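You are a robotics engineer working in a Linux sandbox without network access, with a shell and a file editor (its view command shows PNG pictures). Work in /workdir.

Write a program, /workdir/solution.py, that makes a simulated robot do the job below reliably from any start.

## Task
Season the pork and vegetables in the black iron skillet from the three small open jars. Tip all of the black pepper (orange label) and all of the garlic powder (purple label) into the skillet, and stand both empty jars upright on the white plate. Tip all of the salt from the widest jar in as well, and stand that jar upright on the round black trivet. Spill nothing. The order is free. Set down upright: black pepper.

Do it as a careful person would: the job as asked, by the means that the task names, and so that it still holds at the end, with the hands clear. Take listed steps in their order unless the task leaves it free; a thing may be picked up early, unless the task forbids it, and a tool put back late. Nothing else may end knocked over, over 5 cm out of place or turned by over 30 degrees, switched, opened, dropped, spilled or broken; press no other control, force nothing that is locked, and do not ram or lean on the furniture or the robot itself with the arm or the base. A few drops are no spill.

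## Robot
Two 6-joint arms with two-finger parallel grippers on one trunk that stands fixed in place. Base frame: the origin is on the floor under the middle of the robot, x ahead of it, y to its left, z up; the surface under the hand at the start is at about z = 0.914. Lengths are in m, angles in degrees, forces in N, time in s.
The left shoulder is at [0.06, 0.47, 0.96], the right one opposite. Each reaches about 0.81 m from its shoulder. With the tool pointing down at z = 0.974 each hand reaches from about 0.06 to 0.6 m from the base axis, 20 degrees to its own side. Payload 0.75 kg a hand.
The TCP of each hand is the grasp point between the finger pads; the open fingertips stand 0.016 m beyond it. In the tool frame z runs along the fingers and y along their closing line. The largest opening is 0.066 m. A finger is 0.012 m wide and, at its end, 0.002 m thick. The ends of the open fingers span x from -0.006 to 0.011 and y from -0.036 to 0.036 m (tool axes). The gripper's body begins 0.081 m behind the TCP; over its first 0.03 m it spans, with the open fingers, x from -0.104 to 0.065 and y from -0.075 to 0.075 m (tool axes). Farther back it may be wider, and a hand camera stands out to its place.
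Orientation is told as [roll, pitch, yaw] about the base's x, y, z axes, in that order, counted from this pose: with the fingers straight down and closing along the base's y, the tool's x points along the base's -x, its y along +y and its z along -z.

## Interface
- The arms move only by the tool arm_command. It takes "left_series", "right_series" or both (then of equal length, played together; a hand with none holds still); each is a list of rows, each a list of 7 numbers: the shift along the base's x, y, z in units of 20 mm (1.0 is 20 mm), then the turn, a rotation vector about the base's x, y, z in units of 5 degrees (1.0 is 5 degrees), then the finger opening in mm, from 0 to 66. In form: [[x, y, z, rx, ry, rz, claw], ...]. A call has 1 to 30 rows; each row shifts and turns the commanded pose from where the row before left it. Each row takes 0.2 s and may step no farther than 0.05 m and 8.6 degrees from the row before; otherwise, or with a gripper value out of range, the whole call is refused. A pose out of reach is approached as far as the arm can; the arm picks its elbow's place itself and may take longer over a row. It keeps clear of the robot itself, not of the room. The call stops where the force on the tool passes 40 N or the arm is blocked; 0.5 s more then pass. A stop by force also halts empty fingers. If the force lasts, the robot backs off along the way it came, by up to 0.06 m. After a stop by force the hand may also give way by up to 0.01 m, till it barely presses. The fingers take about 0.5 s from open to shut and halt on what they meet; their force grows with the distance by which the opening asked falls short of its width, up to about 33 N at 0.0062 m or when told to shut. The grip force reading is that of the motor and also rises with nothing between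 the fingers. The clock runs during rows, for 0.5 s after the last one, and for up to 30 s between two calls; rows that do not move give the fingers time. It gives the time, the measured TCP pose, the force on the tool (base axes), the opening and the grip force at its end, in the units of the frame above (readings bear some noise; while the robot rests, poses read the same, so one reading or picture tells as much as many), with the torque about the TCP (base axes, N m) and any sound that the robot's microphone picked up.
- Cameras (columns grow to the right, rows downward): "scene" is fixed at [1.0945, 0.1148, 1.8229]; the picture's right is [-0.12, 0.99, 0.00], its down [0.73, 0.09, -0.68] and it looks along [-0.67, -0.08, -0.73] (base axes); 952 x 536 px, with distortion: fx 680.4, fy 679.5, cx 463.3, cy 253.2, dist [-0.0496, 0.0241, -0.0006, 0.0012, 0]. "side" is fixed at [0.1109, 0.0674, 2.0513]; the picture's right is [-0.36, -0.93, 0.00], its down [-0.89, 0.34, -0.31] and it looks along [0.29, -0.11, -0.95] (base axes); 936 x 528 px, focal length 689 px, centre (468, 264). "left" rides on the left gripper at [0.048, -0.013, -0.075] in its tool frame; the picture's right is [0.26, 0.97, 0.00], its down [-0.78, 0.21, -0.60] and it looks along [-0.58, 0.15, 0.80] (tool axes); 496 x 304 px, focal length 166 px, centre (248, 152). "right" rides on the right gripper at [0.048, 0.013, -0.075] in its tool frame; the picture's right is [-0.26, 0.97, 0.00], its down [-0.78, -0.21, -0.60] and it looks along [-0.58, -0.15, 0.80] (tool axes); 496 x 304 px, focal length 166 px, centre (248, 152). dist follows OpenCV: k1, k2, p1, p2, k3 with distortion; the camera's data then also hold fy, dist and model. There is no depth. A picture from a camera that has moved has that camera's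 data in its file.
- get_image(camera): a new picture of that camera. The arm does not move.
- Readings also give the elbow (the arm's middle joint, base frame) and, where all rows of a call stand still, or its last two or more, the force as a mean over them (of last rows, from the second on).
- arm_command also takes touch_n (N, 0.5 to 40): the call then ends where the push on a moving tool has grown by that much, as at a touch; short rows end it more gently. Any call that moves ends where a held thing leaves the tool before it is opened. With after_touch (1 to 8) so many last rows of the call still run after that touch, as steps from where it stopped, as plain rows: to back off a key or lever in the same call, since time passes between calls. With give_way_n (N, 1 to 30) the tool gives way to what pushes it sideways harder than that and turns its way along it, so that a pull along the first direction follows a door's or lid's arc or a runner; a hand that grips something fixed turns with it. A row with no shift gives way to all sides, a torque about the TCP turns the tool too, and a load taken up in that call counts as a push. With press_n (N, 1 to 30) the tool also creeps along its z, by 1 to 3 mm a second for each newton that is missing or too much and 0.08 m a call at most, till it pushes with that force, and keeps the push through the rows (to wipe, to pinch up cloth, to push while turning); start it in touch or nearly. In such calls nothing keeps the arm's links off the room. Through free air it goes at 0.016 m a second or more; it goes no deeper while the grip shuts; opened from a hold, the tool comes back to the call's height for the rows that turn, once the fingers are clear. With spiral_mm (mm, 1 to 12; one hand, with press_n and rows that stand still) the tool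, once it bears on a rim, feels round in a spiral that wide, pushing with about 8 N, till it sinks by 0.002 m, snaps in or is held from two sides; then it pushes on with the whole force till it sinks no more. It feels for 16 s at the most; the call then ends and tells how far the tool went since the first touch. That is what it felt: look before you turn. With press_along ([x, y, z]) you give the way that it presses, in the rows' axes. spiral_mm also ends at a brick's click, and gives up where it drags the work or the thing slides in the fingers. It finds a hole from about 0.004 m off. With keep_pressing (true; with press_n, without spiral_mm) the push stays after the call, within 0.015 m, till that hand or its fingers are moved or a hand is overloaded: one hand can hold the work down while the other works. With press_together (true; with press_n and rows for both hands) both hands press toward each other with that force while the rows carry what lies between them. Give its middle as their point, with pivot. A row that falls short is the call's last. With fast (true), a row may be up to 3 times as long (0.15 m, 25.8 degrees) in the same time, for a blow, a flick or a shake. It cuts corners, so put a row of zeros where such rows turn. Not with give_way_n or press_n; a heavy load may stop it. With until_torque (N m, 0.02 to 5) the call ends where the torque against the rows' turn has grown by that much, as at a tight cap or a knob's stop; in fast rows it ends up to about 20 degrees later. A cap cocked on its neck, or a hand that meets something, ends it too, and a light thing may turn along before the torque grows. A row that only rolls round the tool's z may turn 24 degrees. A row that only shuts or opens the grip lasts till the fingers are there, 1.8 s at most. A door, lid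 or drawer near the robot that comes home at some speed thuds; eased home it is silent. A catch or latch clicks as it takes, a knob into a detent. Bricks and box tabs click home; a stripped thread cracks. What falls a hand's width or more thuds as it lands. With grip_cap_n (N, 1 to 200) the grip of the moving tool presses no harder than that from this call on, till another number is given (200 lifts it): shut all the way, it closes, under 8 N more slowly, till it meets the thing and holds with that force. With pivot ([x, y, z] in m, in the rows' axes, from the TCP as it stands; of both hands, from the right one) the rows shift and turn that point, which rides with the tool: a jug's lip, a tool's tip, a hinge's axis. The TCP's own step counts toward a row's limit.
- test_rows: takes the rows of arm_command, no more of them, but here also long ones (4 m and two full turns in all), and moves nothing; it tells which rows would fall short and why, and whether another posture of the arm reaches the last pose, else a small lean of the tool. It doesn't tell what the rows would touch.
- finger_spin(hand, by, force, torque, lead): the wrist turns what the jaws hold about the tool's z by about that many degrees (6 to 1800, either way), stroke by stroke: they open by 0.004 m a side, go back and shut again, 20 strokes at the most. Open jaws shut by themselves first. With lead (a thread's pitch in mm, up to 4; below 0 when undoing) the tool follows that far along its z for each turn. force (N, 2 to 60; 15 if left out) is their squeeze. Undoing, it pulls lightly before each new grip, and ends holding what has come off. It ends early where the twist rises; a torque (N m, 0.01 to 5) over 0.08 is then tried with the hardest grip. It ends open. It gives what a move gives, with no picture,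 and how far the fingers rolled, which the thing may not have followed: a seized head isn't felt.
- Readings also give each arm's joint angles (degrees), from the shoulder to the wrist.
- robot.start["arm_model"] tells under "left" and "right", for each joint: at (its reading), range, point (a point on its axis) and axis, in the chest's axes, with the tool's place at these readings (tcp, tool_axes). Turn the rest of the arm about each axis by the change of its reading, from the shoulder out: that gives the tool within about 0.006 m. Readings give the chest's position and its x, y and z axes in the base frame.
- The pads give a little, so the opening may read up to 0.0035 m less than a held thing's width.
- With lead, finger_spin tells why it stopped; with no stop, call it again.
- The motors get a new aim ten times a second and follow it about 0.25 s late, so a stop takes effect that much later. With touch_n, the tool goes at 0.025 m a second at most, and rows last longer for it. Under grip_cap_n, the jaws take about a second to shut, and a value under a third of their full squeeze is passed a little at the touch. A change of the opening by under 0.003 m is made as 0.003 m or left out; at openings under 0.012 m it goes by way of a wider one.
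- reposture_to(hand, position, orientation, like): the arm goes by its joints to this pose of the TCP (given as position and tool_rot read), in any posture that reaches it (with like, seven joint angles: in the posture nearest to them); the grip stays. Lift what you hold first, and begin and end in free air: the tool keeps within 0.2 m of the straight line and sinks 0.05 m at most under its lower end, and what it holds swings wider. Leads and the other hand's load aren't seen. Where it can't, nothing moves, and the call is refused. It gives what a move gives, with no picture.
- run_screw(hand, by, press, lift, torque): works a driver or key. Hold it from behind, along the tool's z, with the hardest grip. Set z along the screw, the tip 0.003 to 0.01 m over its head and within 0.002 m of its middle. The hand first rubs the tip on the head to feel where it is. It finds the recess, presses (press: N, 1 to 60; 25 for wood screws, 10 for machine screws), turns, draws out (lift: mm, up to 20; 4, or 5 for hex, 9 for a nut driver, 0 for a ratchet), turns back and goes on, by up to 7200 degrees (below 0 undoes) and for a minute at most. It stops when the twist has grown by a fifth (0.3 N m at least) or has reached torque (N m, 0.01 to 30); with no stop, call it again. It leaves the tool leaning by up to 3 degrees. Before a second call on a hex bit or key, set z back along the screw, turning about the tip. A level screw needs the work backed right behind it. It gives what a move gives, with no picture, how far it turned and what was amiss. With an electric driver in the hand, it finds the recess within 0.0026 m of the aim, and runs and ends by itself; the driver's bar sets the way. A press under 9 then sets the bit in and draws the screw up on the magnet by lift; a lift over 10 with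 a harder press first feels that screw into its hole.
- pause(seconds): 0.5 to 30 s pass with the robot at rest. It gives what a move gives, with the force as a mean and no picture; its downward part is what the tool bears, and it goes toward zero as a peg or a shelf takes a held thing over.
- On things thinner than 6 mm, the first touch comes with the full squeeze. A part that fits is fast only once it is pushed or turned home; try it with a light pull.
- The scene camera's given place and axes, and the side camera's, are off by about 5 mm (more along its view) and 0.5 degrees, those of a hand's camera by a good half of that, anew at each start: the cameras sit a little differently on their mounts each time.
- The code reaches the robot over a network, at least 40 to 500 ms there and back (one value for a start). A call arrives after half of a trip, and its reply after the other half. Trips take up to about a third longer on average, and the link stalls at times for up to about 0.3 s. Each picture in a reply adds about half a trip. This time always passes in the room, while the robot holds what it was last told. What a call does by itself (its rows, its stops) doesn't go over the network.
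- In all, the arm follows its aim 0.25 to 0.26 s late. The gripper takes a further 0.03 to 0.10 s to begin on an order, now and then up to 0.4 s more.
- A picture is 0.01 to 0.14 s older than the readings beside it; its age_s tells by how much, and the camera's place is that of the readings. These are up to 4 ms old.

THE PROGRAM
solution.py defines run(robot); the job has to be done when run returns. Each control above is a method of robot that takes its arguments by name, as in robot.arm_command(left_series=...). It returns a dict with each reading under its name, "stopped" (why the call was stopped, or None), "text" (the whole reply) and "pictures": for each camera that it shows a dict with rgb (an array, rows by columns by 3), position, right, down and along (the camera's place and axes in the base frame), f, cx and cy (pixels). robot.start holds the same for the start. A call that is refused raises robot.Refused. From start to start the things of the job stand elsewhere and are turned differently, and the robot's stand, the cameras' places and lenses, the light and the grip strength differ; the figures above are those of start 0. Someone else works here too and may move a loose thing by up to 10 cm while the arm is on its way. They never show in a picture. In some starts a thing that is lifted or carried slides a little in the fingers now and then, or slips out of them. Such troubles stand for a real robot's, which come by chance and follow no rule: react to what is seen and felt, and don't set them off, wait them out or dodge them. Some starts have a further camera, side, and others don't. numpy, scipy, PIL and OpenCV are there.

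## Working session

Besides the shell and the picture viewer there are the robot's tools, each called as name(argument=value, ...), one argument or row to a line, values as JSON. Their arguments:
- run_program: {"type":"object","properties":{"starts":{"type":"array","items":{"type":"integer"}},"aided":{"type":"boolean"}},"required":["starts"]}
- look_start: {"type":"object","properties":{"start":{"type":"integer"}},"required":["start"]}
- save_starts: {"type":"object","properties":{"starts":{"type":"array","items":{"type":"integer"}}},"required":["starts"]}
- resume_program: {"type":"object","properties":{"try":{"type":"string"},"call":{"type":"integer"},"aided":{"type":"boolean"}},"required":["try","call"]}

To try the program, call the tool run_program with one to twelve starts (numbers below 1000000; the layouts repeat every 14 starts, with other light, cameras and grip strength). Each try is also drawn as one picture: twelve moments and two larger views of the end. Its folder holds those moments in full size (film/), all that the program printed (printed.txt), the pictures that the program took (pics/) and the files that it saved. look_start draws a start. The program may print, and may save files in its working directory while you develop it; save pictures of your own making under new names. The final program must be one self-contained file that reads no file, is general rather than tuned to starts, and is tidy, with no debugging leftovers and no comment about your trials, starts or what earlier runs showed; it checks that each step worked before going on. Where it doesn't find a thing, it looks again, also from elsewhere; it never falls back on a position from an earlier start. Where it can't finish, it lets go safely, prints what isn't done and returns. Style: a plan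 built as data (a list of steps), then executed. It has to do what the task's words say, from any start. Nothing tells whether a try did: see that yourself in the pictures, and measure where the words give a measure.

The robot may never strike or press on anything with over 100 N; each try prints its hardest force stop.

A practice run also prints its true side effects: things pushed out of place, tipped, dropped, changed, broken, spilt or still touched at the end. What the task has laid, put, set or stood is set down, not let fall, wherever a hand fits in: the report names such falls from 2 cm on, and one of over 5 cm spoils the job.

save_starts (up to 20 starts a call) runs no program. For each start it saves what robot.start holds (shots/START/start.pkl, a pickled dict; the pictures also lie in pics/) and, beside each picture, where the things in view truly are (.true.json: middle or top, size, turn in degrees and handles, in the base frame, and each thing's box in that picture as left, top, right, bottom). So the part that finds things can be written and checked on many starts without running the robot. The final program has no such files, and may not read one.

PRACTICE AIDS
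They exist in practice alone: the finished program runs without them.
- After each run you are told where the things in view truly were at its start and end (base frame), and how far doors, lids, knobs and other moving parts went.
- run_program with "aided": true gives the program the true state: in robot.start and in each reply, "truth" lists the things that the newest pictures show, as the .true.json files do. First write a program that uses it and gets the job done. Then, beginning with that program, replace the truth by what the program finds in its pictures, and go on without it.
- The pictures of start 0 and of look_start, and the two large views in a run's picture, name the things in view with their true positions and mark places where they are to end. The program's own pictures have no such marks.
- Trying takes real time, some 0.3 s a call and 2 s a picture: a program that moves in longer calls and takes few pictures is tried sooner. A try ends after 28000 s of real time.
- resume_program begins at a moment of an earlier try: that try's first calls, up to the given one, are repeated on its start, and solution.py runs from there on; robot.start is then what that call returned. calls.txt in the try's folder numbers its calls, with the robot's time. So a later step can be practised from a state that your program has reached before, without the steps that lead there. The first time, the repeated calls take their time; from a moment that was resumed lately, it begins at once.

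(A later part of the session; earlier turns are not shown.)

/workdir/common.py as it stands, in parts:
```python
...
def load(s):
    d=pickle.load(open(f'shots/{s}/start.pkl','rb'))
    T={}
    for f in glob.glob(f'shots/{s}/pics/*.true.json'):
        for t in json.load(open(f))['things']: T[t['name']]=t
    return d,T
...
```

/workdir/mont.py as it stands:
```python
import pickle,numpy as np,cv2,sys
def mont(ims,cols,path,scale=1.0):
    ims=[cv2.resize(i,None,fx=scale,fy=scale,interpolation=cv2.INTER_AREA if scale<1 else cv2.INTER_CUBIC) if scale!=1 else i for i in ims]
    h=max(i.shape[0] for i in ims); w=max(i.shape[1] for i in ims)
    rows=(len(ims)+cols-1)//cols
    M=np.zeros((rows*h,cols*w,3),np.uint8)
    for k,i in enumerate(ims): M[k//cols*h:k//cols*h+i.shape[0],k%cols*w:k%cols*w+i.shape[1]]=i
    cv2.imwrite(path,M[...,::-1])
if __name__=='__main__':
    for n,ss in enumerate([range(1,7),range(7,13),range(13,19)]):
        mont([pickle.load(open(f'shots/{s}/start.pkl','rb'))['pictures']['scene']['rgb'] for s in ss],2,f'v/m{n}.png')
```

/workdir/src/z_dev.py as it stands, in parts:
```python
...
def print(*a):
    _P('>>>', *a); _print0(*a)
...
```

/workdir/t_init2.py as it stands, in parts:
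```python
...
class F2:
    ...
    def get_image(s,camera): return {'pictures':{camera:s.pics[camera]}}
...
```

run_program(
  starts=[200,201,202,203,204,205,206,207,208,209],
)

```text
start 200: the program ran to its end; ended at 431 s after 236 calls; force stops 0; side effects: none; picture: runs/024_start200/film.png
truly, at the start (base frame, m): coarse salt jar middle [0.608, -0.2, 0.954], turned 32.0 degrees; iron skillet middle [0.623, 0.0, 0.945], turned 0.0 degrees; trivet middle [0.546, -0.358, 0.923], turned -171.0 degrees; garlic powder jar middle [0.653, 0.185, 0.957], turned 59.0 degrees; side plate middle [0.505, 0.26, 0.924], turned -90.0 degrees; black pepper jar middle [0.661, 0.302, 0.957], turned -105.0 degrees; oven mode dial middle [0.367, -0.63, 0.812], turned to 0.0 degrees (shut 0.0, open 270.0); rice glass middle [0.54, -0.75, 0.96], turned -90.0 degrees
truly, at the end (base frame, m): coarse salt jar middle [0.549, -0.35, 0.972], turned 16.0 degrees; iron skillet middle [0.623, 0.0, 0.945], turned 0.0 degrees; trivet middle [0.546, -0.358, 0.923], turned -171.0 degrees; garlic powder jar middle [0.495, 0.285, 0.963], turned 45.0 degrees; side plate middle [0.505, 0.26, 0.924], turned -90.0 degrees; black pepper jar middle [0.507, 0.225, 0.963], turned 178.0 degrees; oven mode dial middle [0.367, -0.63, 0.812], turned to 0.0 degrees (shut 0.0, open 270.0); rice glass middle [0.54, -0.75, 0.96], turned -90.0 degrees
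truly, parts that move: oven mode dial turns from 0 (shut) to 270 (open) degrees: 0 at the start, 0 to 0 on the way, 0 at the end; top drawer slides from 0 (shut) to 475 (open) mm: 0 at the start, 0 to 0 on the way, 0 at the end; rear left burner knob turns from 0 (shut) to 150 (open) degrees: 0 at the start, 0 to 0 on the way, 0 at the end; pepper mill crank turns from 0 (shut) to 360 (open) degrees: 0 at the start, 0 to 0 on the way, 0 at the end; front left burner knob turns from 0 (shut) to 150 (open) degrees: 0 at the start, 0 to 0 on the way, 0 at the end
take, black pepper jar: the black pepper jar slipped out of the fingers
tip, black pepper jar: the left arm fell short of its goal
tip, black pepper jar: the left arm fell short of its goal
All three jars are emptied and stand in place.

start 201: the program ran to its end; ended at 377 s after 200 calls; force stops 0; side effects: none; picture: runs/024_start201/film.png
truly, at the start (base frame, m): coarse salt jar middle [0.612, -0.306, 0.954], turned -109.0 degrees; iron skillet middle [0.573, -0.05, 0.945], turned 0.0 degrees; trivet middle [0.47, -0.33, 0.923], turned -91.0 degrees; garlic powder jar middle [0.612, 0.12, 0.957], turned 27.0 degrees; side plate middle [0.442, 0.233, 0.924], turned 78.0 degrees; black pepper jar middle [0.608, 0.351, 0.957], turned -29.0 degrees; oven mode dial middle [0.317, -0.68, 0.812], turned to 0.0 degrees (shut 0.0, open 270.0); rice glass middle [0.49, -0.8, 0.96], turned -90.0 degrees; rear left burner knob middle [0.669, -0.543, 0.925], turned to 0.0 degrees (shut 0.0, open 150.0)
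truly, at the end (base frame, m): coarse salt jar middle [0.474, -0.323, 0.972], turned -104.0 degrees; iron skillet middle [0.573, -0.05, 0.945], turned 0.0 degrees; trivet middle [0.47, -0.33, 0.923], turned -91.0 degrees; garlic powder jar middle [0.478, 0.214, 0.963], turned 35.0 degrees; side plate middle [0.442, 0.233, 0.924], turned 78.0 degrees; black pepper jar middle [0.416, 0.25, 0.963], turned -40.0 degrees; oven mode dial middle [0.317, -0.68, 0.812], turned to 0.0 degrees (shut 0.0, open 270.0); rice glass middle [0.49, -0.8, 0.96], turned -90.0 degrees; rear left burner knob middle [0.669, -0.543, 0.925], turned to 0.0 degrees (shut 0.0, open 150.0)
truly, parts that move: oven mode dial turns from 0 (shut) to 270 (open) degrees: 0 at the start, 0 to 0 on the way, 0 at the end; rear left burner knob turns from 0 (shut) to 150 (open) degrees: 0 at the start, 0 to 0 on the way, 0 at the end; pepper mill crank turns from 0 (shut) to 360 (open) degrees: 0 at the start, 0 to 0 on the way, 0 at the end; top drawer slides from 0 (shut) to 475 (open) mm: 0 at the start, 0 to 0 on the way, 0 at the end; front left burner knob turns from 0 (shut) to 150 (open) degrees: 0 at the start, 0 to 0 on the way, 0 at the end
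All three jars are emptied and stand in place.

start 202: the program ran to its end; ended at 480 s after 237 calls; force stops 0; side effects: none; picture: runs/024_start202/film.png
truly, at the start (base frame, m): coarse salt jar middle [0.536, -0.202, 0.954], turned 53.0 degrees; iron skillet middle [0.623, 0.0, 0.945], turned 0.0 degrees; trivet middle [0.528, -0.363, 0.923], turned 102.0 degrees; garlic powder jar middle [0.643, 0.247, 0.957], turned -13.0 degrees; side plate middle [0.487, 0.318, 0.924], turned 76.0 degrees; black pepper jar middle [0.647, 0.357, 0.957], turned -105.0 degrees; oven mode dial middle [0.367, -0.63, 0.812], turned to 0.0 degrees (shut 0.0, open 270.0); rice glass middle [0.54, -0.75, 0.96], turned -90.0 degrees
truly, at the end (base frame, m): coarse salt jar middle [0.531, -0.366, 0.972], turned 43.0 degrees; iron skillet middle [0.623, 0.0, 0.945], turned 0.0 degrees; trivet middle [0.528, -0.363, 0.923], turned 102.0 degrees; garlic powder jar middle [0.507, 0.286, 0.963], turned -14.0 degrees; side plate middle [0.487, 0.318, 0.924], turned 76.0 degrees; black pepper jar middle [0.473, 0.348, 0.963], turned -111.0 degrees; oven mode dial middle [0.367, -0.63, 0.812], turned to 0.0 degrees (shut 0.0, open 270.0); rice glass middle [0.54, -0.75, 0.96], turned -90.0 degrees
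truly, parts that move: oven mode dial turns from 0 (shut) to 270 (open) degrees: 0 at the start, 0 to 0 on the way, 0 at the end; top drawer slides from 0 (shut) to 475 (open) mm: 0 at the start, 0 to 0 on the way, 0 at the end; rear left burner knob turns from 0 (shut) to 150 (open) degrees: 0 at the start, 0 to 0 on the way, 0 at the end; front left burner knob turns from 0 (shut) to 150 (open) degrees: 0 at the start, 0 to 0 on the way, 0 at the end; pepper mill crank turns from 0 (shut) to 360 (open) degrees: 0 at the start, 0 to 0 on the way, 0 at the end
take, salt jar: the salt jar has slid in the fingers
All three jars are emptied and stand in place.

start 203: the program ran to its end; ended at 328 s after 203 calls; force stops 0; side effects: none; picture: runs/024_start203/film.png
truly, at the start (base frame, m): coarse salt jar middle [0.618, -0.225, 0.954], turned 152.0 degrees; iron skillet middle [0.623, 0.0, 0.945], turned 0.0 degrees; trivet middle [0.513, -0.377, 0.923], turned 176.0 degrees; garlic powder jar middle [0.662, 0.185, 0.957], turned 161.0 degrees; side plate middle [0.5, 0.29, 0.924], turned -82.0 degrees; black pepper jar middle [0.655, 0.422, 0.957], turned -147.0 degrees; oven mode dial middle [0.367, -0.63, 0.812], turned to 0.0 degrees (shut 0.0, open 270.0); carrot slice middle [0.51, 0.0, 0.925], turned -90.0 degrees; smoked pork chunk middle [0.559, 0.047, 0.928], turned -90.0 degrees; rice glass middle [0.54, -0.75, 0.96], turned -90.0 degrees; smoked pork chunk middle [0.521, -0.051, 0.928], turned -90.0 degrees
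truly, at the end (base frame, m): coarse salt jar middle [0.512, -0.376, 0.972], turned 132.0 degrees; iron skillet middle [0.623, 0.0, 0.945], turned 0.0 degrees; trivet middle [0.513, -0.377, 0.923], turned 176.0 degrees; garlic powder jar middle [0.516, 0.258, 0.963], turned 162.0 degrees; side plate middle [0.5, 0.29, 0.924], turned -82.0 degrees; black pepper jar middle [0.484, 0.323, 0.963], turned -152.0 degrees; carrot slice middle [0.509, 0.0, 0.925], turned -90.0 degrees; oven mode dial middle [0.367, -0.63, 0.812], turned to 0.0 degrees (shut 0.0, open 270.0); smoked pork chunk middle [0.559, 0.047, 0.928], turned -90.0 degrees; smoked pork chunk middle [0.521, -0.051, 0.928], turned -90.0 degrees; rice glass middle [0.54, -0.75, 0.96], turned -90.0 degrees; onion sliver middle [0.611, 0.019, 0.923], turned -90.0 degrees
truly, parts that move: oven mode dial turns from 0 (shut) to 270 (open) degrees: 0 at the start, 0 to 0 on the way, 0 at the end; rear left burner knob turns from 0 (shut) to 150 (open) degrees: 0 at the start, 0 to 0 on the way, 0 at the end; top drawer slides from 0 (shut) to 475 (open) mm: 0 at the start, 0 to 0 on the way, 0 at the end; front left burner knob turns from 0 (shut) to 150 (open) degrees: 0 at the start, 0 to 0 on the way, 0 at the end; pepper mill crank turns from 0 (shut) to 360 (open) degrees: 0 at the start, 0 to 0 on the way, 0 at the end
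All three jars are emptied and stand in place.

start 204: the program ran to its end; ended at 320 s after 204 calls; force stops 0; side effects: none; picture: runs/024_start204/film.png
truly, at the start (base frame, m): coarse salt jar middle [0.537, -0.173, 0.954], turned 85.0 degrees; iron skillet middle [0.573, 0.0, 0.945], turned 0.0 degrees; trivet middle [0.464, -0.366, 0.923], turned 89.0 degrees; garlic powder jar middle [0.611, 0.202, 0.957], turned -140.0 degrees; side plate middle [0.444, 0.307, 0.924], turned -78.0 degrees; black pepper jar middle [0.6, 0.289, 0.957], turned -165.0 degrees; oven mode dial middle [0.317, -0.63, 0.812], turned to 0.0 degrees (shut 0.0, open 270.0); rice glass middle [0.49, -0.75, 0.96], turned -90.0 degrees; rear left burner knob middle [0.669, -0.493, 0.925], turned to 0.0 degrees (shut 0.0, open 150.0)
truly, at the end (base frame, m): coarse salt jar middle [0.463, -0.373, 0.972], turned 44.0 degrees; iron skillet middle [0.573, 0.0, 0.945], turned 0.0 degrees; trivet middle [0.464, -0.366, 0.923], turned 89.0 degrees; garlic powder jar middle [0.419, 0.309, 0.963], turned -138.0 degrees; side plate middle [0.444, 0.307, 0.924], turned -78.0 degrees; black pepper jar middle [0.485, 0.313, 0.963], turned -169.0 degrees; oven mode dial middle [0.317, -0.63, 0.812], turned to 0.0 degrees (shut 0.0, open 270.0); rice glass middle [0.49, -0.75, 0.96], turned -90.0 degrees; rear left burner knob middle [0.669, -0.493, 0.925], turned to 0.0 degrees (shut 0.0, open 150.0)
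truly, parts that move: oven mode dial turns from 0 (shut) to 270 (open) degrees: 0 at the start, 0 to 0 on the way, 0 at the end; rear left burner knob turns from 0 (shut) to 150 (open) degrees: 0 at the start, 0 to 0 on the way, 0 at the end; top drawer slides from 0 (shut) to 475 (open) mm: 0 at the start, 0 to 0 on the way, 0 at the end; pepper mill crank turns from 0 (shut) to 360 (open) degrees: 0 at the start, 0 to 0 on the way, 0 at the end; front left burner knob turns from 0 (shut) to 150 (open) degrees: 0 at the start, 0 to 0 on the way, 0 at the end
All three jars are emptied and stand in place.

start 205: the program ran to its end; ended at 337 s after 200 calls; force stops 0; side effects: none; picture: runs/024_start205/film.png
truly, at the start (base frame, m): coarse salt jar middle [0.651, -0.256, 0.954], turned -2.0 degrees; iron skillet middle [0.623, 0.0, 0.945], turned 0.0 degrees; trivet middle [0.488, -0.291, 0.923], turned 81.0 degrees; garlic powder jar middle [0.657, 0.188, 0.957], turned 132.0 degrees; side plate middle [0.492, 0.27, 0.924], turned 4.0 degrees; black pepper jar middle [0.658, 0.434, 0.957], turned 23.0 degrees; oven mode dial middle [0.367, -0.63, 0.812], turned to 0.0 degrees (shut 0.0, open 270.0); rice glass middle [0.54, -0.75, 0.96], turned -90.0 degrees
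truly, at the end (base frame, m): coarse salt jar middle [0.491, -0.289, 0.972], turned -24.0 degrees; iron skillet middle [0.623, 0.0, 0.945], turned 0.0 degrees; trivet middle [0.488, -0.291, 0.923], turned 81.0 degrees; garlic powder jar middle [0.517, 0.24, 0.963], turned 130.0 degrees; side plate middle [0.492, 0.27, 0.924], turned 4.0 degrees; black pepper jar middle [0.464, 0.292, 0.963], turned -4.0 degrees; oven mode dial middle [0.367, -0.63, 0.812], turned to 0.0 degrees (shut 0.0, open 270.0); rice glass middle [0.54, -0.75, 0.96], turned -90.0 degrees
truly, parts that move: oven mode dial turns from 0 (shut) to 270 (open) degrees: 0 at the start, 0 to 0 on the way, 0 at the end; top drawer slides from 0 (shut) to 475 (open) mm: 0 at the start, 0 to 0 on the way, 0 at the end; rear left burner knob turns from 0 (shut) to 150 (open) degrees: 0 at the start, 0 to 0 on the way, 0 at the end; pepper mill crank turns from 0 (shut) to 360 (open) degrees: 0 at the start, 0 to 0 on the way, 0 at the end; front left burner knob turns from 0 (shut) to 150 (open) degrees: 0 at the start, 0 to 0 on the way, 0 at the end
All three jars are emptied and stand in place.

start 206: the program ran to its end; ended at 331 s after 198 calls; force stops 0; side effects: none; picture: runs/024_start206/film.png
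truly, at the start (base frame, m): coarse salt jar middle [0.606, -0.249, 0.954], turned -20.0 degrees; iron skillet middle [0.573, 0.05, 0.945], turned 0.0 degrees; trivet middle [0.447, -0.254, 0.923], turned -178.0 degrees; garlic powder jar middle [0.608, 0.293, 0.957], turned 133.0 degrees; side plate middle [0.45, 0.368, 0.924], turned 101.0 degrees; black pepper jar middle [0.613, 0.404, 0.957], turned -18.0 degrees; oven mode dial middle [0.317, -0.58, 0.812], turned to 0.0 degrees (shut 0.0, open 270.0); rice glass middle [0.49, -0.7, 0.96], turned -90.0 degrees; rear left burner knob middle [0.669, -0.443, 0.925], turned to 0.0 degrees (shut 0.0, open 150.0); front left burner knob middle [0.669, -0.543, 0.925], turned to 0.0 degrees (shut 0.0, open 150.0)
truly, at the end (base frame, m): coarse salt jar middle [0.448, -0.254, 0.972], turned -21.0 degrees; iron skillet middle [0.573, 0.05, 0.945], turned 0.0 degrees; trivet middle [0.447, -0.254, 0.923], turned -178.0 degrees; garlic powder jar middle [0.466, 0.336, 0.963], turned 131.0 degrees; side plate middle [0.45, 0.368, 0.924], turned 101.0 degrees; black pepper jar middle [0.419, 0.389, 0.963], turned -18.0 degrees; rice glass middle [0.49, -0.7, 0.96], turned -90.0 degrees; oven mode dial middle [0.317, -0.58, 0.812], turned to 0.0 degrees (shut 0.0, open 270.0); rear left burner knob middle [0.669, -0.443, 0.925], turned to 0.0 degrees (shut 0.0, open 150.0); front left burner knob middle [0.669, -0.543, 0.925], turned to 0.0 degrees (shut 0.0, open 150.0)
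truly, parts that move: oven mode dial turns from 0 (shut) to 270 (open) degrees: 0 at the start, 0 to 0 on the way, 0 at the end; rear left burner knob turns from 0 (shut) to 150 (open) degrees: 0 at the start, 0 to 0 on the way, 0 at the end; front left burner knob turns from 0 (shut) to 150 (open) degrees: 0 at the start, 0 to 0 on the way, 0 at the end; top drawer slides from 0 (shut) to 475 (open) mm: 0 at the start, 0 to 0 on the way, 0 at the end; pepper mill crank turns from 0 (shut) to 360 (open) degrees: 0 at the start, 0 to 0 on the way, 0 at the end
All three jars are emptied and stand in place.

start 207: the program ran to its end; ended at 335 s after 198 calls; force stops 0; side effects: none; picture: runs/024_start207/film.png
truly, at the start (base frame, m): coarse salt jar middle [0.61, -0.337, 0.954], turned 168.0 degrees; iron skillet middle [0.573, -0.05, 0.945], turned 0.0 degrees; trivet middle [0.419, -0.326, 0.923], turned -1.0 degrees; garlic powder jar middle [0.599, 0.145, 0.957], turned -132.0 degrees; side plate middle [0.427, 0.237, 0.924], turned 90.0 degrees; black pepper jar middle [0.592, 0.291, 0.957], turned 3.0 degrees; oven mode dial middle [0.317, -0.68, 0.812], turned to 0.0 degrees (shut 0.0, open 270.0); rice glass middle [0.49, -0.8, 0.96], turned -90.0 degrees; rear left burner knob middle [0.669, -0.543, 0.925], turned to 0.0 degrees (shut 0.0, open 150.0)
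truly, at the end (base frame, m): coarse salt jar middle [0.42, -0.318, 0.972], turned 169.0 degrees; iron skillet middle [0.573, -0.05, 0.945], turned 0.0 degrees; trivet middle [0.419, -0.326, 0.923], turned -1.0 degrees; garlic powder jar middle [0.413, 0.264, 0.963], turned -129.0 degrees; side plate middle [0.427, 0.237, 0.924], turned 90.0 degrees; black pepper jar middle [0.447, 0.199, 0.963], turned -13.0 degrees; oven mode dial middle [0.317, -0.68, 0.812], turned to 0.0 degrees (shut 0.0, open 270.0); rice glass middle [0.49, -0.8, 0.96], turned -90.0 degrees; rear left burner knob middle [0.669, -0.543, 0.925], turned to 0.0 degrees (shut 0.0, open 150.0)
truly, parts that move: oven mode dial turns from 0 (shut) to 270 (open) degrees: 0 at the start, 0 to 0 on the way, 0 at the end; rear left burner knob turns from 0 (shut) to 150 (open) degrees: 0 at the start, 0 to 0 on the way, 0 at the end; top drawer slides from 0 (shut) to 475 (open) mm: 0 at the start, 0 to 0 on the way, 0 at the end; pepper mill crank turns from 0 (shut) to 360 (open) degrees: 0 at the start, 0 to 0 on the way, 0 at the end; front left burner knob turns from 0 (shut) to 150 (open) degrees: 0 at the start, 0 to 0 on the way, 0 at the end
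All three jars are emptied and stand in place.

start 208: the program ran to its end; ended at 963 s after 369 calls; force stops 0; side effects: garlic jar tipped; picture: runs/024_start208/film.png
truly, at the start (base frame, m): coarse salt jar middle [0.613, -0.148, 0.954], turned 81.0 degrees; iron skillet middle [0.573, 0.05, 0.945], turned 0.0 degrees; trivet middle [0.429, -0.198, 0.923], turned 86.0 degrees; garlic powder jar middle [0.595, 0.268, 0.957], turned -108.0 degrees; side plate middle [0.428, 0.333, 0.924], turned -93.0 degrees; black pepper jar middle [0.594, 0.393, 0.957], turned -19.0 degrees; oven mode dial middle [0.317, -0.58, 0.812], turned to 0.0 degrees (shut 0.0, open 270.0); rice glass middle [0.49, -0.7, 0.96], turned -90.0 degrees; carrot slice middle [0.46, 0.05, 0.925], turned -90.0 degrees; smoked pork chunk middle [0.509, 0.097, 0.928], turned -90.0 degrees; smoked pork chunk middle [0.471, -0.001, 0.928], turned -90.0 degrees; onion piece middle [0.521, -0.004, 0.925], turned -83.0 degrees; onion sliver middle [0.561, 0.069, 0.923], turned -90.0 degrees; rear left burner knob middle [0.669, -0.443, 0.925], turned to 0.0 degrees (shut 0.0, open 150.0); onion piece middle [0.539, 0.004, 0.922], turned -90.0 degrees; front left burner knob middle [0.669, -0.543, 0.925], turned to 0.0 degrees (shut 0.0, open 150.0)
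truly, at the end (base frame, m): coarse salt jar middle [0.427, -0.2, 0.972], turned 82.0 degrees; iron skillet middle [0.573, 0.05, 0.945], turned 0.0 degrees; trivet middle [0.429, -0.198, 0.923], turned 86.0 degrees; garlic powder jar middle [0.548, 0.27, 0.942], turned -104.0 degrees; side plate middle [0.428, 0.333, 0.924], turned -93.0 degrees; black pepper jar middle [0.412, 0.301, 0.963], turned -34.0 degrees; carrot slice middle [0.46, 0.05, 0.925], turned -90.0 degrees; rice glass middle [0.49, -0.7, 0.96], turned -90.0 degrees; oven mode dial middle [0.317, -0.58, 0.812], turned to 0.0 degrees (shut 0.0, open 270.0); smoked pork chunk middle [0.509, 0.097, 0.928], turned -90.0 degrees; smoked pork chunk middle [0.471, -0.001, 0.928], turned -90.0 degrees; onion piece middle [0.519, -0.004, 0.924], turned -84.0 degrees; onion sliver middle [0.561, 0.069, 0.923], turned -90.0 degrees; onion piece middle [0.539, 0.004, 0.922], turned -90.0 degrees; rear left burner knob middle [0.669, -0.443, 0.925], turned to 0.0 degrees (shut 0.0, open 150.0); front left burner knob middle [0.669, -0.543, 0.925], turned to 0.0 degrees (shut 0.0, open 150.0)
truly, parts that move: oven mode dial turns from 0 (shut) to 270 (open) degrees: 0 at the start, 0 to 0 on the way, 0 at the end; rear left burner knob turns from 0 (shut) to 150 (open) degrees: 0 at the start, 0 to 0 on the way, 0 at the end; front left burner knob turns from 0 (shut) to 150 (open) degrees: 0 at the start, 0 to 0 on the way, 0 at the end; pepper mill crank turns from 0 (shut) to 360 (open) degrees: 0 at the start, 0 to 0 on the way, 0 at the end
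take, garlic powder jar: the garlic powder jar has slid in the fingers
retrieve, garlic powder jar: the left arm fell short of its goal
take, garlic powder jar: the left arm fell short of its goal
take, garlic powder jar: not found: garlic powder jar
take, garlic powder jar: the left arm fell short of its goal
take, garlic powder jar: not found: garlic powder jar
take, garlic powder jar: not found: garlic powder jar
take, garlic powder jar: not found: garlic powder jar
take, garlic powder jar: the left arm fell short of its goal
take, salt jar: the salt jar slipped out of the fingers
Not done: the garlic powder jar is not emptied; the garlic powder jar does not stand on the plate

start 209: the program ran to its end; ended at 309 s after 192 calls; force stops 0; side effects: none; picture: runs/024_start209/film.png
truly, at the start (base frame, m): coarse salt jar middle [0.513, -0.271, 0.954], turned 162.0 degrees; iron skillet middle [0.473, -0.05, 0.945], turned 0.0 degrees; trivet middle [0.335, -0.312, 0.923], turned 71.0 degrees; garlic powder jar middle [0.511, 0.224, 0.957], turned 148.0 degrees; side plate middle [0.351, 0.266, 0.924], turned 96.0 degrees; black pepper jar middle [0.512, 0.391, 0.957], turned 93.0 degrees; rear left burner knob middle [0.569, -0.543, 0.925], turned to 0.0 degrees (shut 0.0, open 150.0); front left burner knob middle [0.569, -0.643, 0.925], turned to 0.0 degrees (shut 0.0, open 150.0); rice glass middle [0.39, -0.8, 0.96], turned -90.0 degrees; oven mode dial middle [0.217, -0.68, 0.812], turned to 0.0 degrees (shut 0.0, open 270.0); coarse salt cap middle [0.62, -0.33, 0.922], turned -90.0 degrees; pepper mill crank middle [0.715, -0.394, 1.047], turned to 0.0 degrees (shut 0.0, open 360.0); smoked pork chunk middle [0.371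, -0.101, 0.928], turned -90.0 degrees; top drawer middle [0.478, -0.299, 0.784], slid to 0.0 (shut 0.0, open 0.475); pot holder middle [0.653, 0.333, 0.917], its own corners [[0.552, 0.425, 0.917], [0.56, 0.238, 0.917], [0.747, 0.244, 0.917], [0.74, 0.431, 0.917]], 100% lying open
truly, at the end (base frame, m): coarse salt jar middle [0.344, -0.313, 0.972], turned 154.0 degrees; iron skillet middle [0.473, -0.05, 0.945], turned 0.0 degrees; trivet middle [0.335, -0.312, 0.923], turned 71.0 degrees; garlic powder jar middle [0.37, 0.227, 0.963], turned 154.0 degrees; side plate middle [0.351, 0.266, 0.924], turned 96.0 degrees; black pepper jar middle [0.336, 0.289, 0.963], turned 70.0 degrees; rear left burner knob middle [0.569, -0.543, 0.925], turned to 0.0 degrees (shut 0.0, open 150.0); front left burner knob middle [0.569, -0.643, 0.925], turned to 0.0 degrees (shut 0.0, open 150.0); rice glass middle [0.39, -0.8, 0.96], turned -90.0 degrees; oven mode dial middle [0.217, -0.68, 0.812], turned to 0.0 degrees (shut 0.0, open 270.0); coarse salt cap middle [0.62, -0.33, 0.922], turned -90.0 degrees; pepper mill crank middle [0.715, -0.394, 1.047], turned to 0.0 degrees (shut 0.0, open 360.0); smoked pork chunk middle [0.371, -0.101, 0.928], turned -90.0 degrees; pot holder middle [0.653, 0.333, 0.917], its own corners [[0.552, 0.425, 0.917], [0.56, 0.238, 0.917], [0.747, 0.244, 0.917], [0.74, 0.431, 0.917]], 100% lying open; top drawer middle [0.478, -0.299, 0.784], slid to 0.0 (shut 0.0, open 0.475); onion piece middle [0.419, -0.104, 0.924], turned -84.0 degrees
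truly, parts that move: rear left burner knob turns from 0 (shut) to 150 (open) degrees: 0 at the start, 0 to 0 on the way, 0 at the end; front left burner knob turns from 0 (shut) to 150 (open) degrees: 0 at the start, 0 to 0 on the way, 0 at the end; oven mode dial turns from 0 (shut) to 270 (open) degrees: 0 at the start, 0 to 0 on the way, 0 at the end; pepper mill crank turns from 0 (shut) to 360 (open) degrees: 0 at the start, 0 to 0 on the way, 0 at the end; top drawer slides from 0 (shut) to 475 (open) mm: 0 at the start, 0 to 0 on the way, 0 at the end
All three jars are emptied and stand in place.
```

View /workdir/runs/024_start208/film.png

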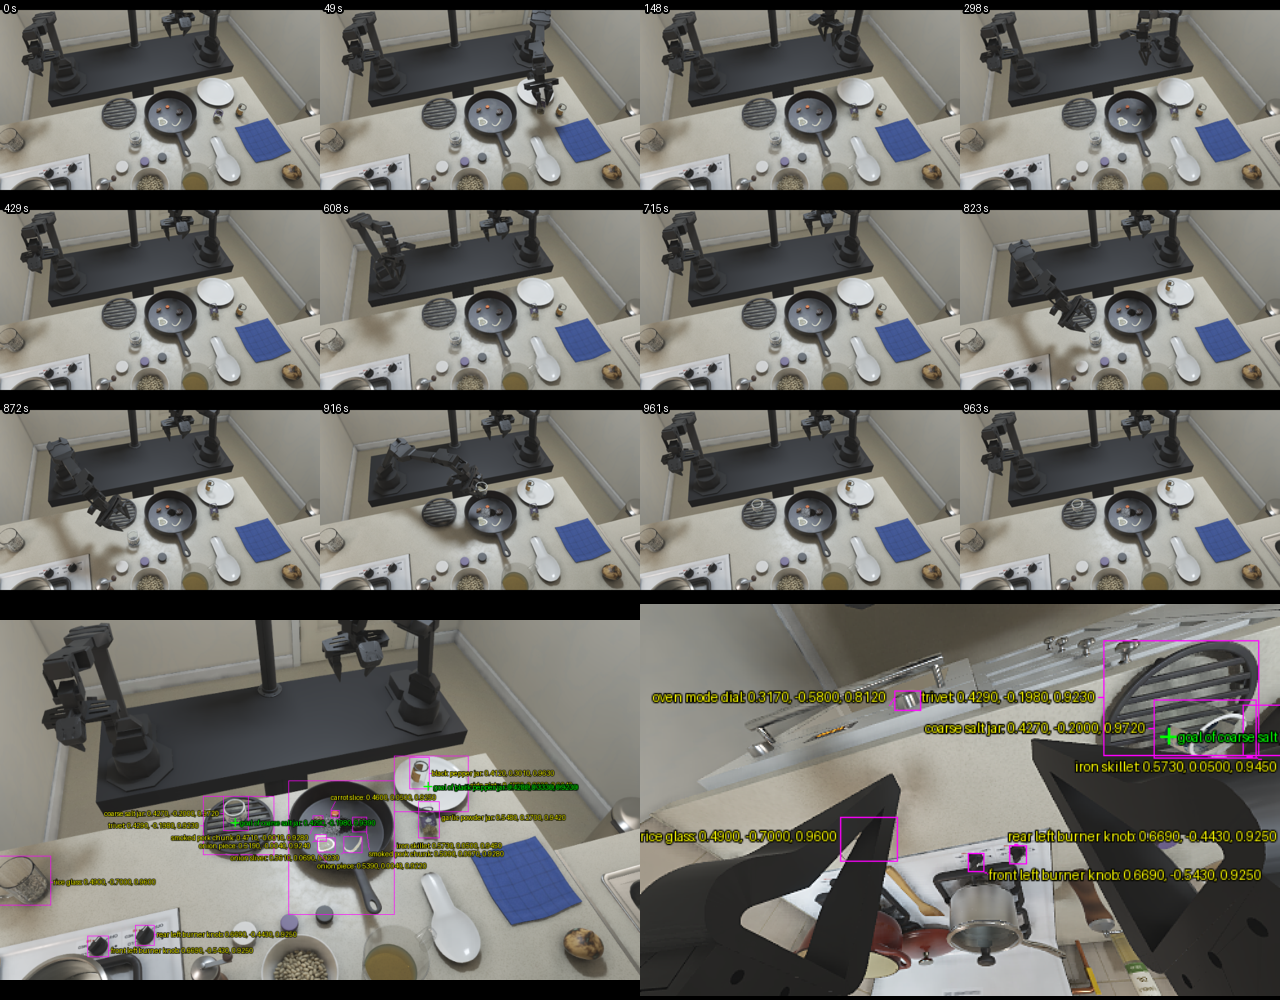

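```bash
cd /workdir && ls runs/024_start208 runs/024_start208/pics | head -12; ls runs/024_start208/pics | wc -l; ls runs/024_start208/pics | grep png | sed 's/.png//' | sed -n 35,75p | tr '\n' ' '; awk '{printf "%s:%s:%s ", $1,$2,substr($4,1,1)}' runs/024_start208/calls.txt | cut -d' ' -f70-150; ls runs/024_start208/pics/*.json | head -3; cat $(ls runs/024_start208/pics/*left.json | head -1)
```

```text
runs/024_start208:
calls.txt
film
film.png
pics
printed.txt
solution.py

runs/024_start208/pics:
000_left.json
000_left.png
000_right.json
352
075_scene 076_side 077_scene 078_side 084_left 086_left 089_left 091_left 099_right 101_right 104_right 106_right 110_scene 111_side 112_scene 113_side 114_scene 115_side 120_left 122_left 125_left 127_left 133_scene 134_side 135_scene 136_side 137_scene 138_side 143_left 145_left 147_left 149_left 157_right 159_right 161_right 163_right 167_scene 168_side 169_scene 170_side 171_scene 70:164.6:a 71:164.7:g 72:171.3:a 73:171.3:g 74:177.5:a 75:177.6:g 76:188.6:a 77:195.2:a 78:198.1:a 79:204.7:a 80:209.1:a 81:209.2:g 82:215.2:a 83:215.3:g 84:219.9:a 85:220.0:g 86:224.6:a 87:224.7:g 88:234.6:a 89:239.4:a 90:239.6:g 91:239.8:g 92:249.7:g 93:249.9:g 94:251.5:g 95:251.7:g 96:260.8:a 97:267.4:a 98:269.6:a 99:269.7:g 100:276.3:a 101:276.4:g 102:282.9:a 103:283.0:g 104:288.6:a 105:288.7:g 106:298.5:a 107:304.1:a 108:305.5:a 109:308.3:a 110:308.4:g 111:308.6:g 112:318.1:g 113:318.3:g 114:319.5:g 115:319.7:g 116:328.1:a 117:334.7:a 118:337.1:a 119:337.2:g 120:343.0:a 121:343.1:g 122:348.6:a 123:348.7:g 124:353.9:a 125:354.0:g 126:363.1:a 127:369.8:a 128:372.4:a 129:379.0:a 130:383.4:a 131:383.5:g 132:389.6:a 133:389.7:g 134:394.9:a 135:395.0:g 136:399.8:a 137:399.9:g 138:410.6:a 139:415.4:a 140:415.5:g 141:415.7:g 142:427.1:g 143:427.3:g 144:428.9:g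 145:429.1:g 146:438.6:a 147:445.2:a 148:447.4:a 149:447.6:g 150:453.8:a
runs/024_start208/pics/000_left.json
runs/024_start208/pics/000_right.json
runs/024_start208/pics/000_scene.json
{"position": [0.2002, 0.137, 1.2857], "right": [-0.2537, 0.9672, 0.0065], "down": [0.778, 0.2001, 0.5956], "along": [0.5748, 0.1562, -0.8033], "f": 166.2, "cx": 248.0, "cy": 152.0, "age_s": 0.036}
```

```bash
cd /workdir && awk '{printf "%s:%s:%s ", $1,$2,substr($4,1,1)}' runs/024_start208/calls.txt | cut -d' ' -f1-70; ls runs/024_start208/pics | grep png | sed 's/.png//' | sed -n 1,34p | tr '\n' ' '; python3 - <<'EOF'
import cv2,glob,numpy as np
F=sorted(glob.glob('runs/024_start208/pics/*_left.png'))[1:10]
t=[]
for f in F:
    im=cv2.imread(f); cv2.putText(im,f[-12:-9],(4,20),0,0.7,(0,0,255),2); t.append(im)
cv2.imwrite('/tmp/a.png',np.vstack([np.hstack(t[i:i+3]) for i in (0,3,6)]))
EOF
```

```text
1:0.1:g 2:0.3:g 3:0.5:g 4:0.7:g 5:1.5:g 6:1.7:g 7:2.1:g 8:2.3:g 9:9.6:g 10:9.8:g 11:13.2:g 12:13.4:g 13:22.3:a 14:28.9:a 15:31.7:a 16:31.8:g 17:32.0:g 18:34.2:g 19:39.1:a 20:39.2:g 21:40.8:a 22:40.9:g 23:43.5:a 24:43.6:g 25:45.6:a 26:48.8:a 27:48.9:g 28:49.1:g 29:49.3:g 30:52.3:a 31:54.3:a 32:55.3:a 33:56.3:a 34:57.4:a 35:58.8:a 36:60.0:a 37:61.4:a 38:62.2:a 39:63.2:a 40:66.1:a 41:68.5:a 42:70.0:a 43:76.6:a 44:83.2:a 45:84.2:a 46:84.3:g 47:84.5:g 48:93.2:a 49:99.8:a 50:101.4:a 51:101.5:g 52:101.7:g 53:104.0:g 54:107.5:g 55:107.7:g 56:115.8:a 57:122.5:a 58:123.7:a 59:125.9:a 60:126.0:g 61:126.2:g 62:137.0:g 63:137.2:g 64:138.8:g 65:139.0:g 66:148.5:a 67:155.1:a 68:157.5:a 69:157.6:g 70:164.6:a
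000_left 000_right 000_scene 000_side 001_scene 002_side 003_scene 004_side 005_scene 006_side 007_scene 008_side 009_scene 010_side 011_scene 012_side 018_scene 019_side 020_left 023_left 025_left 027_left 031_left 032_scene 033_side 055_scene 056_side 062_scene 063_side 064_left 065_scene 066_side 073_scene 074_side 
```

View /tmp/a.png

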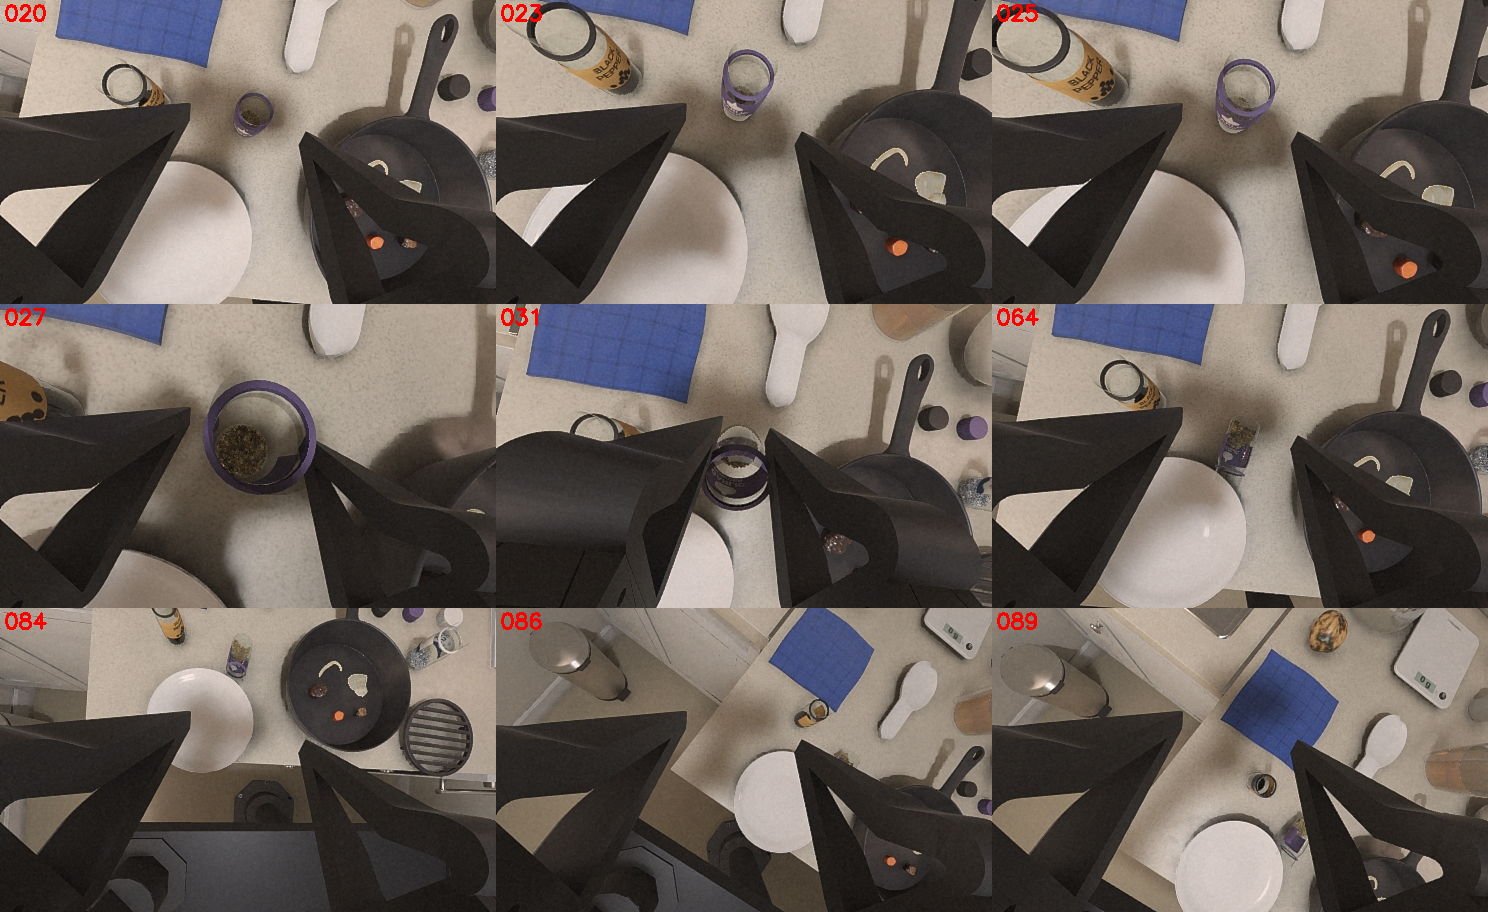

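```bash
cd /workdir && cat > probe.py <<'EOF'
def run(robot):
    s = robot.start
    r = robot.pause(seconds=0.5)
    for k in ('left_position', 'left_tool_rot', 'left_joint angles', 'left_width', 'left_contact_force'): print(k, r.get(k), end='; ')
    r = robot.get_image(camera='scene')
    print([(t['centre'], t.get('tilt'), t['yaw']) for t in r.get('truth', []) if 'garlic powder jar' == t['name'] or 'black pepper jar' == t['name']])
EOF
cp probe.py solution.py
```

```text
(no output)
```

resume_program(
  try="024_start208",
  call=27,
  aided=true,
)

```text
start 208: the program ran to its end; ended at 50 s after 2 calls; force stops 0; side effects: garlic jar is still touched; picture: runs/025_start208/film.png
truly, at the start (base frame, m): coarse salt jar middle [0.613, -0.148, 0.954], turned 81.0 degrees; iron skillet middle [0.573, 0.05, 0.945], turned 0.0 degrees; trivet middle [0.429, -0.198, 0.923], turned 86.0 degrees; garlic powder jar middle [0.595, 0.268, 0.957], turned -108.0 degrees; side plate middle [0.428, 0.333, 0.924], turned -93.0 degrees; black pepper jar middle [0.594, 0.393, 0.957], turned -19.0 degrees; oven mode dial middle [0.317, -0.58, 0.812], turned to 0.0 degrees (shut 0.0, open 270.0); rice glass middle [0.49, -0.7, 0.96], turned -90.0 degrees; carrot slice middle [0.46, 0.05, 0.925], turned -90.0 degrees; smoked pork chunk middle [0.509, 0.097, 0.928], turned -90.0 degrees; smoked pork chunk middle [0.471, -0.001, 0.928], turned -90.0 degrees; onion piece middle [0.521, -0.004, 0.925], turned -83.0 degrees; onion sliver middle [0.561, 0.069, 0.923], turned -90.0 degrees; rear left burner knob middle [0.669, -0.443, 0.925], turned to 0.0 degrees (shut 0.0, open 150.0); onion piece middle [0.539, 0.004, 0.922], turned -90.0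 degrees; front left burner knob middle [0.669, -0.543, 0.925], turned to 0.0 degrees (shut 0.0, open 150.0)
truly, at the end (base frame, m): coarse salt jar middle [0.613, -0.148, 0.954], turned 81.0 degrees; iron skillet middle [0.573, 0.05, 0.945], turned 0.0 degrees; trivet middle [0.429, -0.198, 0.923], turned 86.0 degrees; garlic powder jar middle [0.592, 0.267, 1.036], turned -105.0 degrees; side plate middle [0.428, 0.333, 0.924], turned -93.0 degrees; black pepper jar middle [0.594, 0.393, 0.957], turned -19.0 degrees; smoked pork chunk middle [0.509, 0.097, 0.928], turned -90.0 degrees; onion sliver middle [0.561, 0.069, 0.923], turned -90.0 degrees; spoon rest middle [0.79, 0.21, 0.928], turned -2.0 degrees; pot holder middle [0.753, 0.433, 0.917], its own corners [[0.652, 0.525, 0.917], [0.66, 0.338, 0.917], [0.847, 0.344, 0.917], [0.84, 0.531, 0.917]], 100% lying open; carrot slice middle [0.46, 0.05, 0.925], turned -90.0 degrees; onion piece middle [0.539, 0.004, 0.922], turned -90.0 degrees; onion piece middle [0.521, -0.004, 0.925], turned -83.0 degrees; smoked pork chunk middle [0.471, -0.001, 0.928], turned -90.0 degrees; oven mode dial middle [0.317, -0.58, 0.812], turned to 0.0 degrees (shut 0.0, open 270.0); rice glass middle [0.49, -0.7, 0.96], turned -90.0 degrees
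truly, parts that move: oven mode dial turns from 0 (shut) to 270 (open) degrees: 0 at the start, 0 to 0 on the way, 0 at the end; rear left burner knob turns from 0 (shut) to 150 (open) degrees: 0 at the start, 0 to 0 on the way, 0 at the end; front left burner knob turns from 0 (shut) to 150 (open) degrees: 0 at the start, 0 to 0 on the way, 0 at the end
left_position [0.5968, 0.2676, 1.0666]; left_tool_rot [-0.4, 39.5, 178.7]; left_joint angles [26.1, 19.5, 0.0, 70.9, -19.7, 54.6, -148.6]; left_width 0.027; left_contact_force [1.4, -1.1, -7.7]; [([0.592, 0.267, 1.036], 22, -105.0), ([0.594, 0.393, 0.957], 0, -19.0)]
```

resume_program(
  try="024_start208",
  call=45,
  aided=true,
)

```text
start 208: the program ran to its end; ended at 86 s after 2 calls; force stops 0; side effects: garlic jar tipped; picture: runs/026_start208/film.png
truly, at the start (base frame, m): coarse salt jar middle [0.613, -0.148, 0.954], turned 81.0 degrees; iron skillet middle [0.573, 0.05, 0.945], turned 0.0 degrees; trivet middle [0.429, -0.198, 0.923], turned 86.0 degrees; garlic powder jar middle [0.595, 0.268, 0.957], turned -108.0 degrees; side plate middle [0.428, 0.333, 0.924], turned -93.0 degrees; black pepper jar middle [0.594, 0.393, 0.957], turned -19.0 degrees; oven mode dial middle [0.317, -0.58, 0.812], turned to 0.0 degrees (shut 0.0, open 270.0); rice glass middle [0.49, -0.7, 0.96], turned -90.0 degrees; carrot slice middle [0.46, 0.05, 0.925], turned -90.0 degrees; smoked pork chunk middle [0.509, 0.097, 0.928], turned -90.0 degrees; smoked pork chunk middle [0.471, -0.001, 0.928], turned -90.0 degrees; onion piece middle [0.521, -0.004, 0.925], turned -83.0 degrees; onion sliver middle [0.561, 0.069, 0.923], turned -90.0 degrees; rear left burner knob middle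 [0.669, -0.443, 0.925], turned to 0.0 degrees (shut 0.0, open 150.0); onion piece middle [0.539, 0.004, 0.922], turned -90.0 degrees; front left burner knob middle [0.669, -0.543, 0.925], turned to 0.0 degrees (shut 0.0, open 150.0)
truly, at the end (base frame, m): coarse salt jar middle [0.613, -0.148, 0.954], turned 81.0 degrees; iron skillet middle [0.573, 0.05, 0.945], turned 0.0 degrees; trivet middle [0.429, -0.198, 0.923], turned 86.0 degrees; garlic powder jar middle [0.548, 0.269, 0.942], turned -105.0 degrees; side plate middle [0.428, 0.333, 0.924], turned -93.0 degrees; black pepper jar middle [0.594, 0.393, 0.957], turned -19.0 degrees; carrot slice middle [0.46, 0.05, 0.925], turned -90.0 degrees; smoked pork chunk middle [0.509, 0.097, 0.928], turned -90.0 degrees; smoked pork chunk middle [0.471, -0.001, 0.928], turned -90.0 degrees; oven mode dial middle [0.317, -0.58, 0.812], turned to 0.0 degrees (shut 0.0, open 270.0); rice glass middle [0.49, -0.7, 0.96], turned -90.0 degrees; onion piece middle [0.521, -0.004, 0.925], turned -83.0 degrees; onion sliver middle [0.561, 0.069, 0.923], turned -90.0 degrees; onion piece middle [0.539, 0.004, 0.922], turned -90.0 degrees; rear left burner knob middle [0.669, -0.443, 0.925], turned to 0.0 degrees (shut 0.0, open 150.0); front left burner knob middle [0.669, -0.543, 0.925], turned to 0.0 degrees (shut 0.0, open 150.0)
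truly, parts that move: oven mode dial turns from 0 (shut) to 270 (open) degrees: 0 at the start, 0 to 0 on the way, 0 at the end; rear left burner knob turns from 0 (shut) to 150 (open) degrees: 0 at the start, 0 to 0 on the way, 0 at the end; front left burner knob turns from 0 (shut) to 150 (open) degrees: 0 at the start, 0 to 0 on the way, 0 at the end
left_position [0.2783, 0.1432, 1.2001]; left_tool_rot [0.6, 0.0, -12.7]; left_joint angles [56.5, 18.0, 0.0, 36.8, -0.5, 125.6, 43.5]; left_width 0.0657; left_contact_force [5.0, -5.8, 8.3]; [([0.548, 0.269, 0.942], 78, -105.0), ([0.594, 0.393, 0.957], 0, -19.0)]
```

```bash
cd /workdir && python3 - <<'EOF'
from common import *
import os,json
for s in sorted(map(int,os.listdir('shots'))):
    d,_=load(s)
    if abs(d['left_position'][1]-0.47)>0.01 or abs(d['right_position'][1]+0.47)>0.01 or s==0: print(s,d['left_position'],d['left_tool_rot'],d['left_joint angles'],'|',d['right_position'],d['right_tool_rot'],d['right_joint angles'])
for r in sorted(glob.glob('runs/024*')):
    print(r,[json.load(open(r+'/pics/000_%s.json'%h))['position'] for h in('left','right')])
EOF
```

```text
0 [0.3006, 0.4697, 1.1578] [0.0, 0.5, 0.1] [0.0, -19.2, 0.0, 90.8, 0.0, 108.9, 0.1] | [0.3009, -0.4699, 1.1583] [0.1, 0.3, 0.1] [-0.1, -19.2, 0.0, 90.7, 0.1, 108.9, -0.2]
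1 [0.2917, 0.201, 1.2116] [0.3, 0.4, -0.2] [49.2, 9.1, 0.0, 47.7, 0.2, 123.8, 49.1] | [0.3004, -0.4699, 1.1585] [0.0, 0.4, 0.1] [0.0, -19.3, 0.0, 90.7, 0.0, 108.9, -0.2]
2 [0.2914, 0.2023, 1.2107] [0.5, 0.4, 0.0] [49.2, 8.7, 0.0, 48.4, 0.0, 123.6, 49.1] | [0.3003, -0.4703, 1.1578] [-0.1, 0.5, -0.2] [0.0, -19.2, 0.0, 90.8, -0.1, 108.9, 0.1]
6 [0.2491, 0.149, 1.2102] [0.3, 0.3, -0.1] [59.5, 13.6, 0.0, 41.3, 0.1, 125.6, 59.4] | [0.3004, -0.4701, 1.1581] [-0.1, 0.4, 0.2] [0.0, -19.3, 0.0, 90.8, -0.1, 108.9, -0.2]
9 [0.2491, 0.1497, 1.2103] [0.4, 0.2, 0.0] [59.5, 13.5, 0.0, 41.5, 0.0, 125.5, 59.4] | [0.3005, -0.4702, 1.1587] [0.0, 0.3, 0.0] [-0.1, -19.3, 0.0, 90.7, 0.0, 108.9, -0.2]
10 [0.2892, 0.2051, 1.2114] [0.4, 0.4, 0.0] [49.1, 7.8, 0.0, 49.5, 0.0, 123.3, 49.0] | [0.3003, -0.4702, 1.1586] [-0.1, 0.3, -0.2] [0.0, -19.3, 0.0, 90.8, -0.1, 108.9, 0.1]
12 [0.2769, 0.221, 1.2119] [0.4, 0.3, -0.1] [48.9, 3.0, 0.0, 55.9, 0.0, 121.6, 48.8] | [0.3005, -0.4703, 1.1588] [0.1, 0.2, 0.0] [-0.1, -19.3, 0.0, 90.7, 0.1, 108.9, -0.2]
14 [0.2957, 0.1963, 1.2111] [0.5, 0.3, 0.0] [49.3, 10.6, 0.0, 45.6, 0.0, 124.4, 49.2] | [0.3008, -0.4699, 1.1583] [0.1, 0.3, 0.1] [-0.1, -19.2, 0.0, 90.7, 0.1, 108.9, -0.2]
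16 [0.2494, 0.1483, 1.2096] [0.4, 0.2, 0.0] [59.5, 13.8, 0.0, 41.2, 0.0, 125.5, 59.4] | [0.3, -0.4703, 1.158] [-0.1, 0.5, -0.2] [0.0, -19.2, 0.0, 90.8, -0.1, 108.9, 0.1]
105 [0.2994, 0.1898, 1.2112] [0.5, 0.4, 0.0] [49.5, 12.8, 0.0, 42.3, 0.0, 125.5, 49.4] | [0.3004, -0.4697, 1.1582] [0.1, 0.3, 0.1] [0.0, -19.3, 0.0, 90.8, 0.1, 108.9, -0.2]
108 [0.2484, 0.1501, 1.2107] [0.4, 0.2, 0.0] [59.5, 13.4, 0.0, 41.5, 0.0, 125.6, 59.5] | [0.3004, -0.4702, 1.1585] [-0.1, 0.3, -0.2] [0.0, -19.3, 0.0, 90.8, -0.1, 108.9, 0.1]
5000 [0.296, 0.1956, 1.2104] [0.5, 0.4, 0.0] [49.3, 10.8, 0.0, 45.4, 0.0, 124.5, 49.3] | [0.3002, -0.47, 1.1581] [-0.1, 0.5, -0.2] [0.0, -19.2, 0.0, 90.8, -0.1, 108.9, 0.1]
77778 [0.2478, 0.1503, 1.2108] [0.3, 0.3, -0.1] [59.5, 13.3, 0.0, 41.7, 0.2, 125.5, 59.4] | [0.3004, -0.4703, 1.1583] [-0.1, 0.4, 0.1] [0.0, -19.3, 0.0, 90.8, -0.1, 108.9, -0.2]
900002 [0.2787, 0.2186, 1.2123] [0.3, 0.3, -0.1] [49.0, 3.8, 0.0, 54.8, 0.0, 121.9, 48.8] | [0.3005, -0.4703, 1.1588] [0.1, 0.2, 0.0] [-0.1, -19.3, 0.0, 90.7, 0.1, 108.9, -0.2]
runs/024_start200 [[0.2524, 0.4563, 1.2324], [0.2525, -0.4565, 1.2331]]
runs/024_start201 [[0.2519, 0.4577, 1.2324], [0.2527, -0.456, 1.2328]]
runs/024_start202 [[0.2516, 0.4579, 1.2327], [0.2528, -0.4571, 1.2325]]
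runs/024_start203 [[0.2535, 0.1728, 1.2846], [0.252, -0.4574, 1.2327]]
runs/024_start204 [[0.2537, 0.4576, 1.2325], [0.2526, -0.4581, 1.2323]]
runs/024_start205 [[0.2521, 0.4576, 1.2327], [0.2529, -0.4572, 1.2329]]
runs/024_start206 [[0.2529, 0.4579, 1.2328], [0.2526, -0.458, 1.2328]]
runs/024_start207 [[0.2533, 0.4571, 1.2326], [0.2529, -0.4574, 1.2329]]
runs/024_start208 [[0.2002, 0.137, 1.2857], [0.2522, -0.4576, 1.233]]
runs/024_start209 [[0.253, 0.4568, 1.2327], [0.2525, -0.4571, 1.2326]]
```

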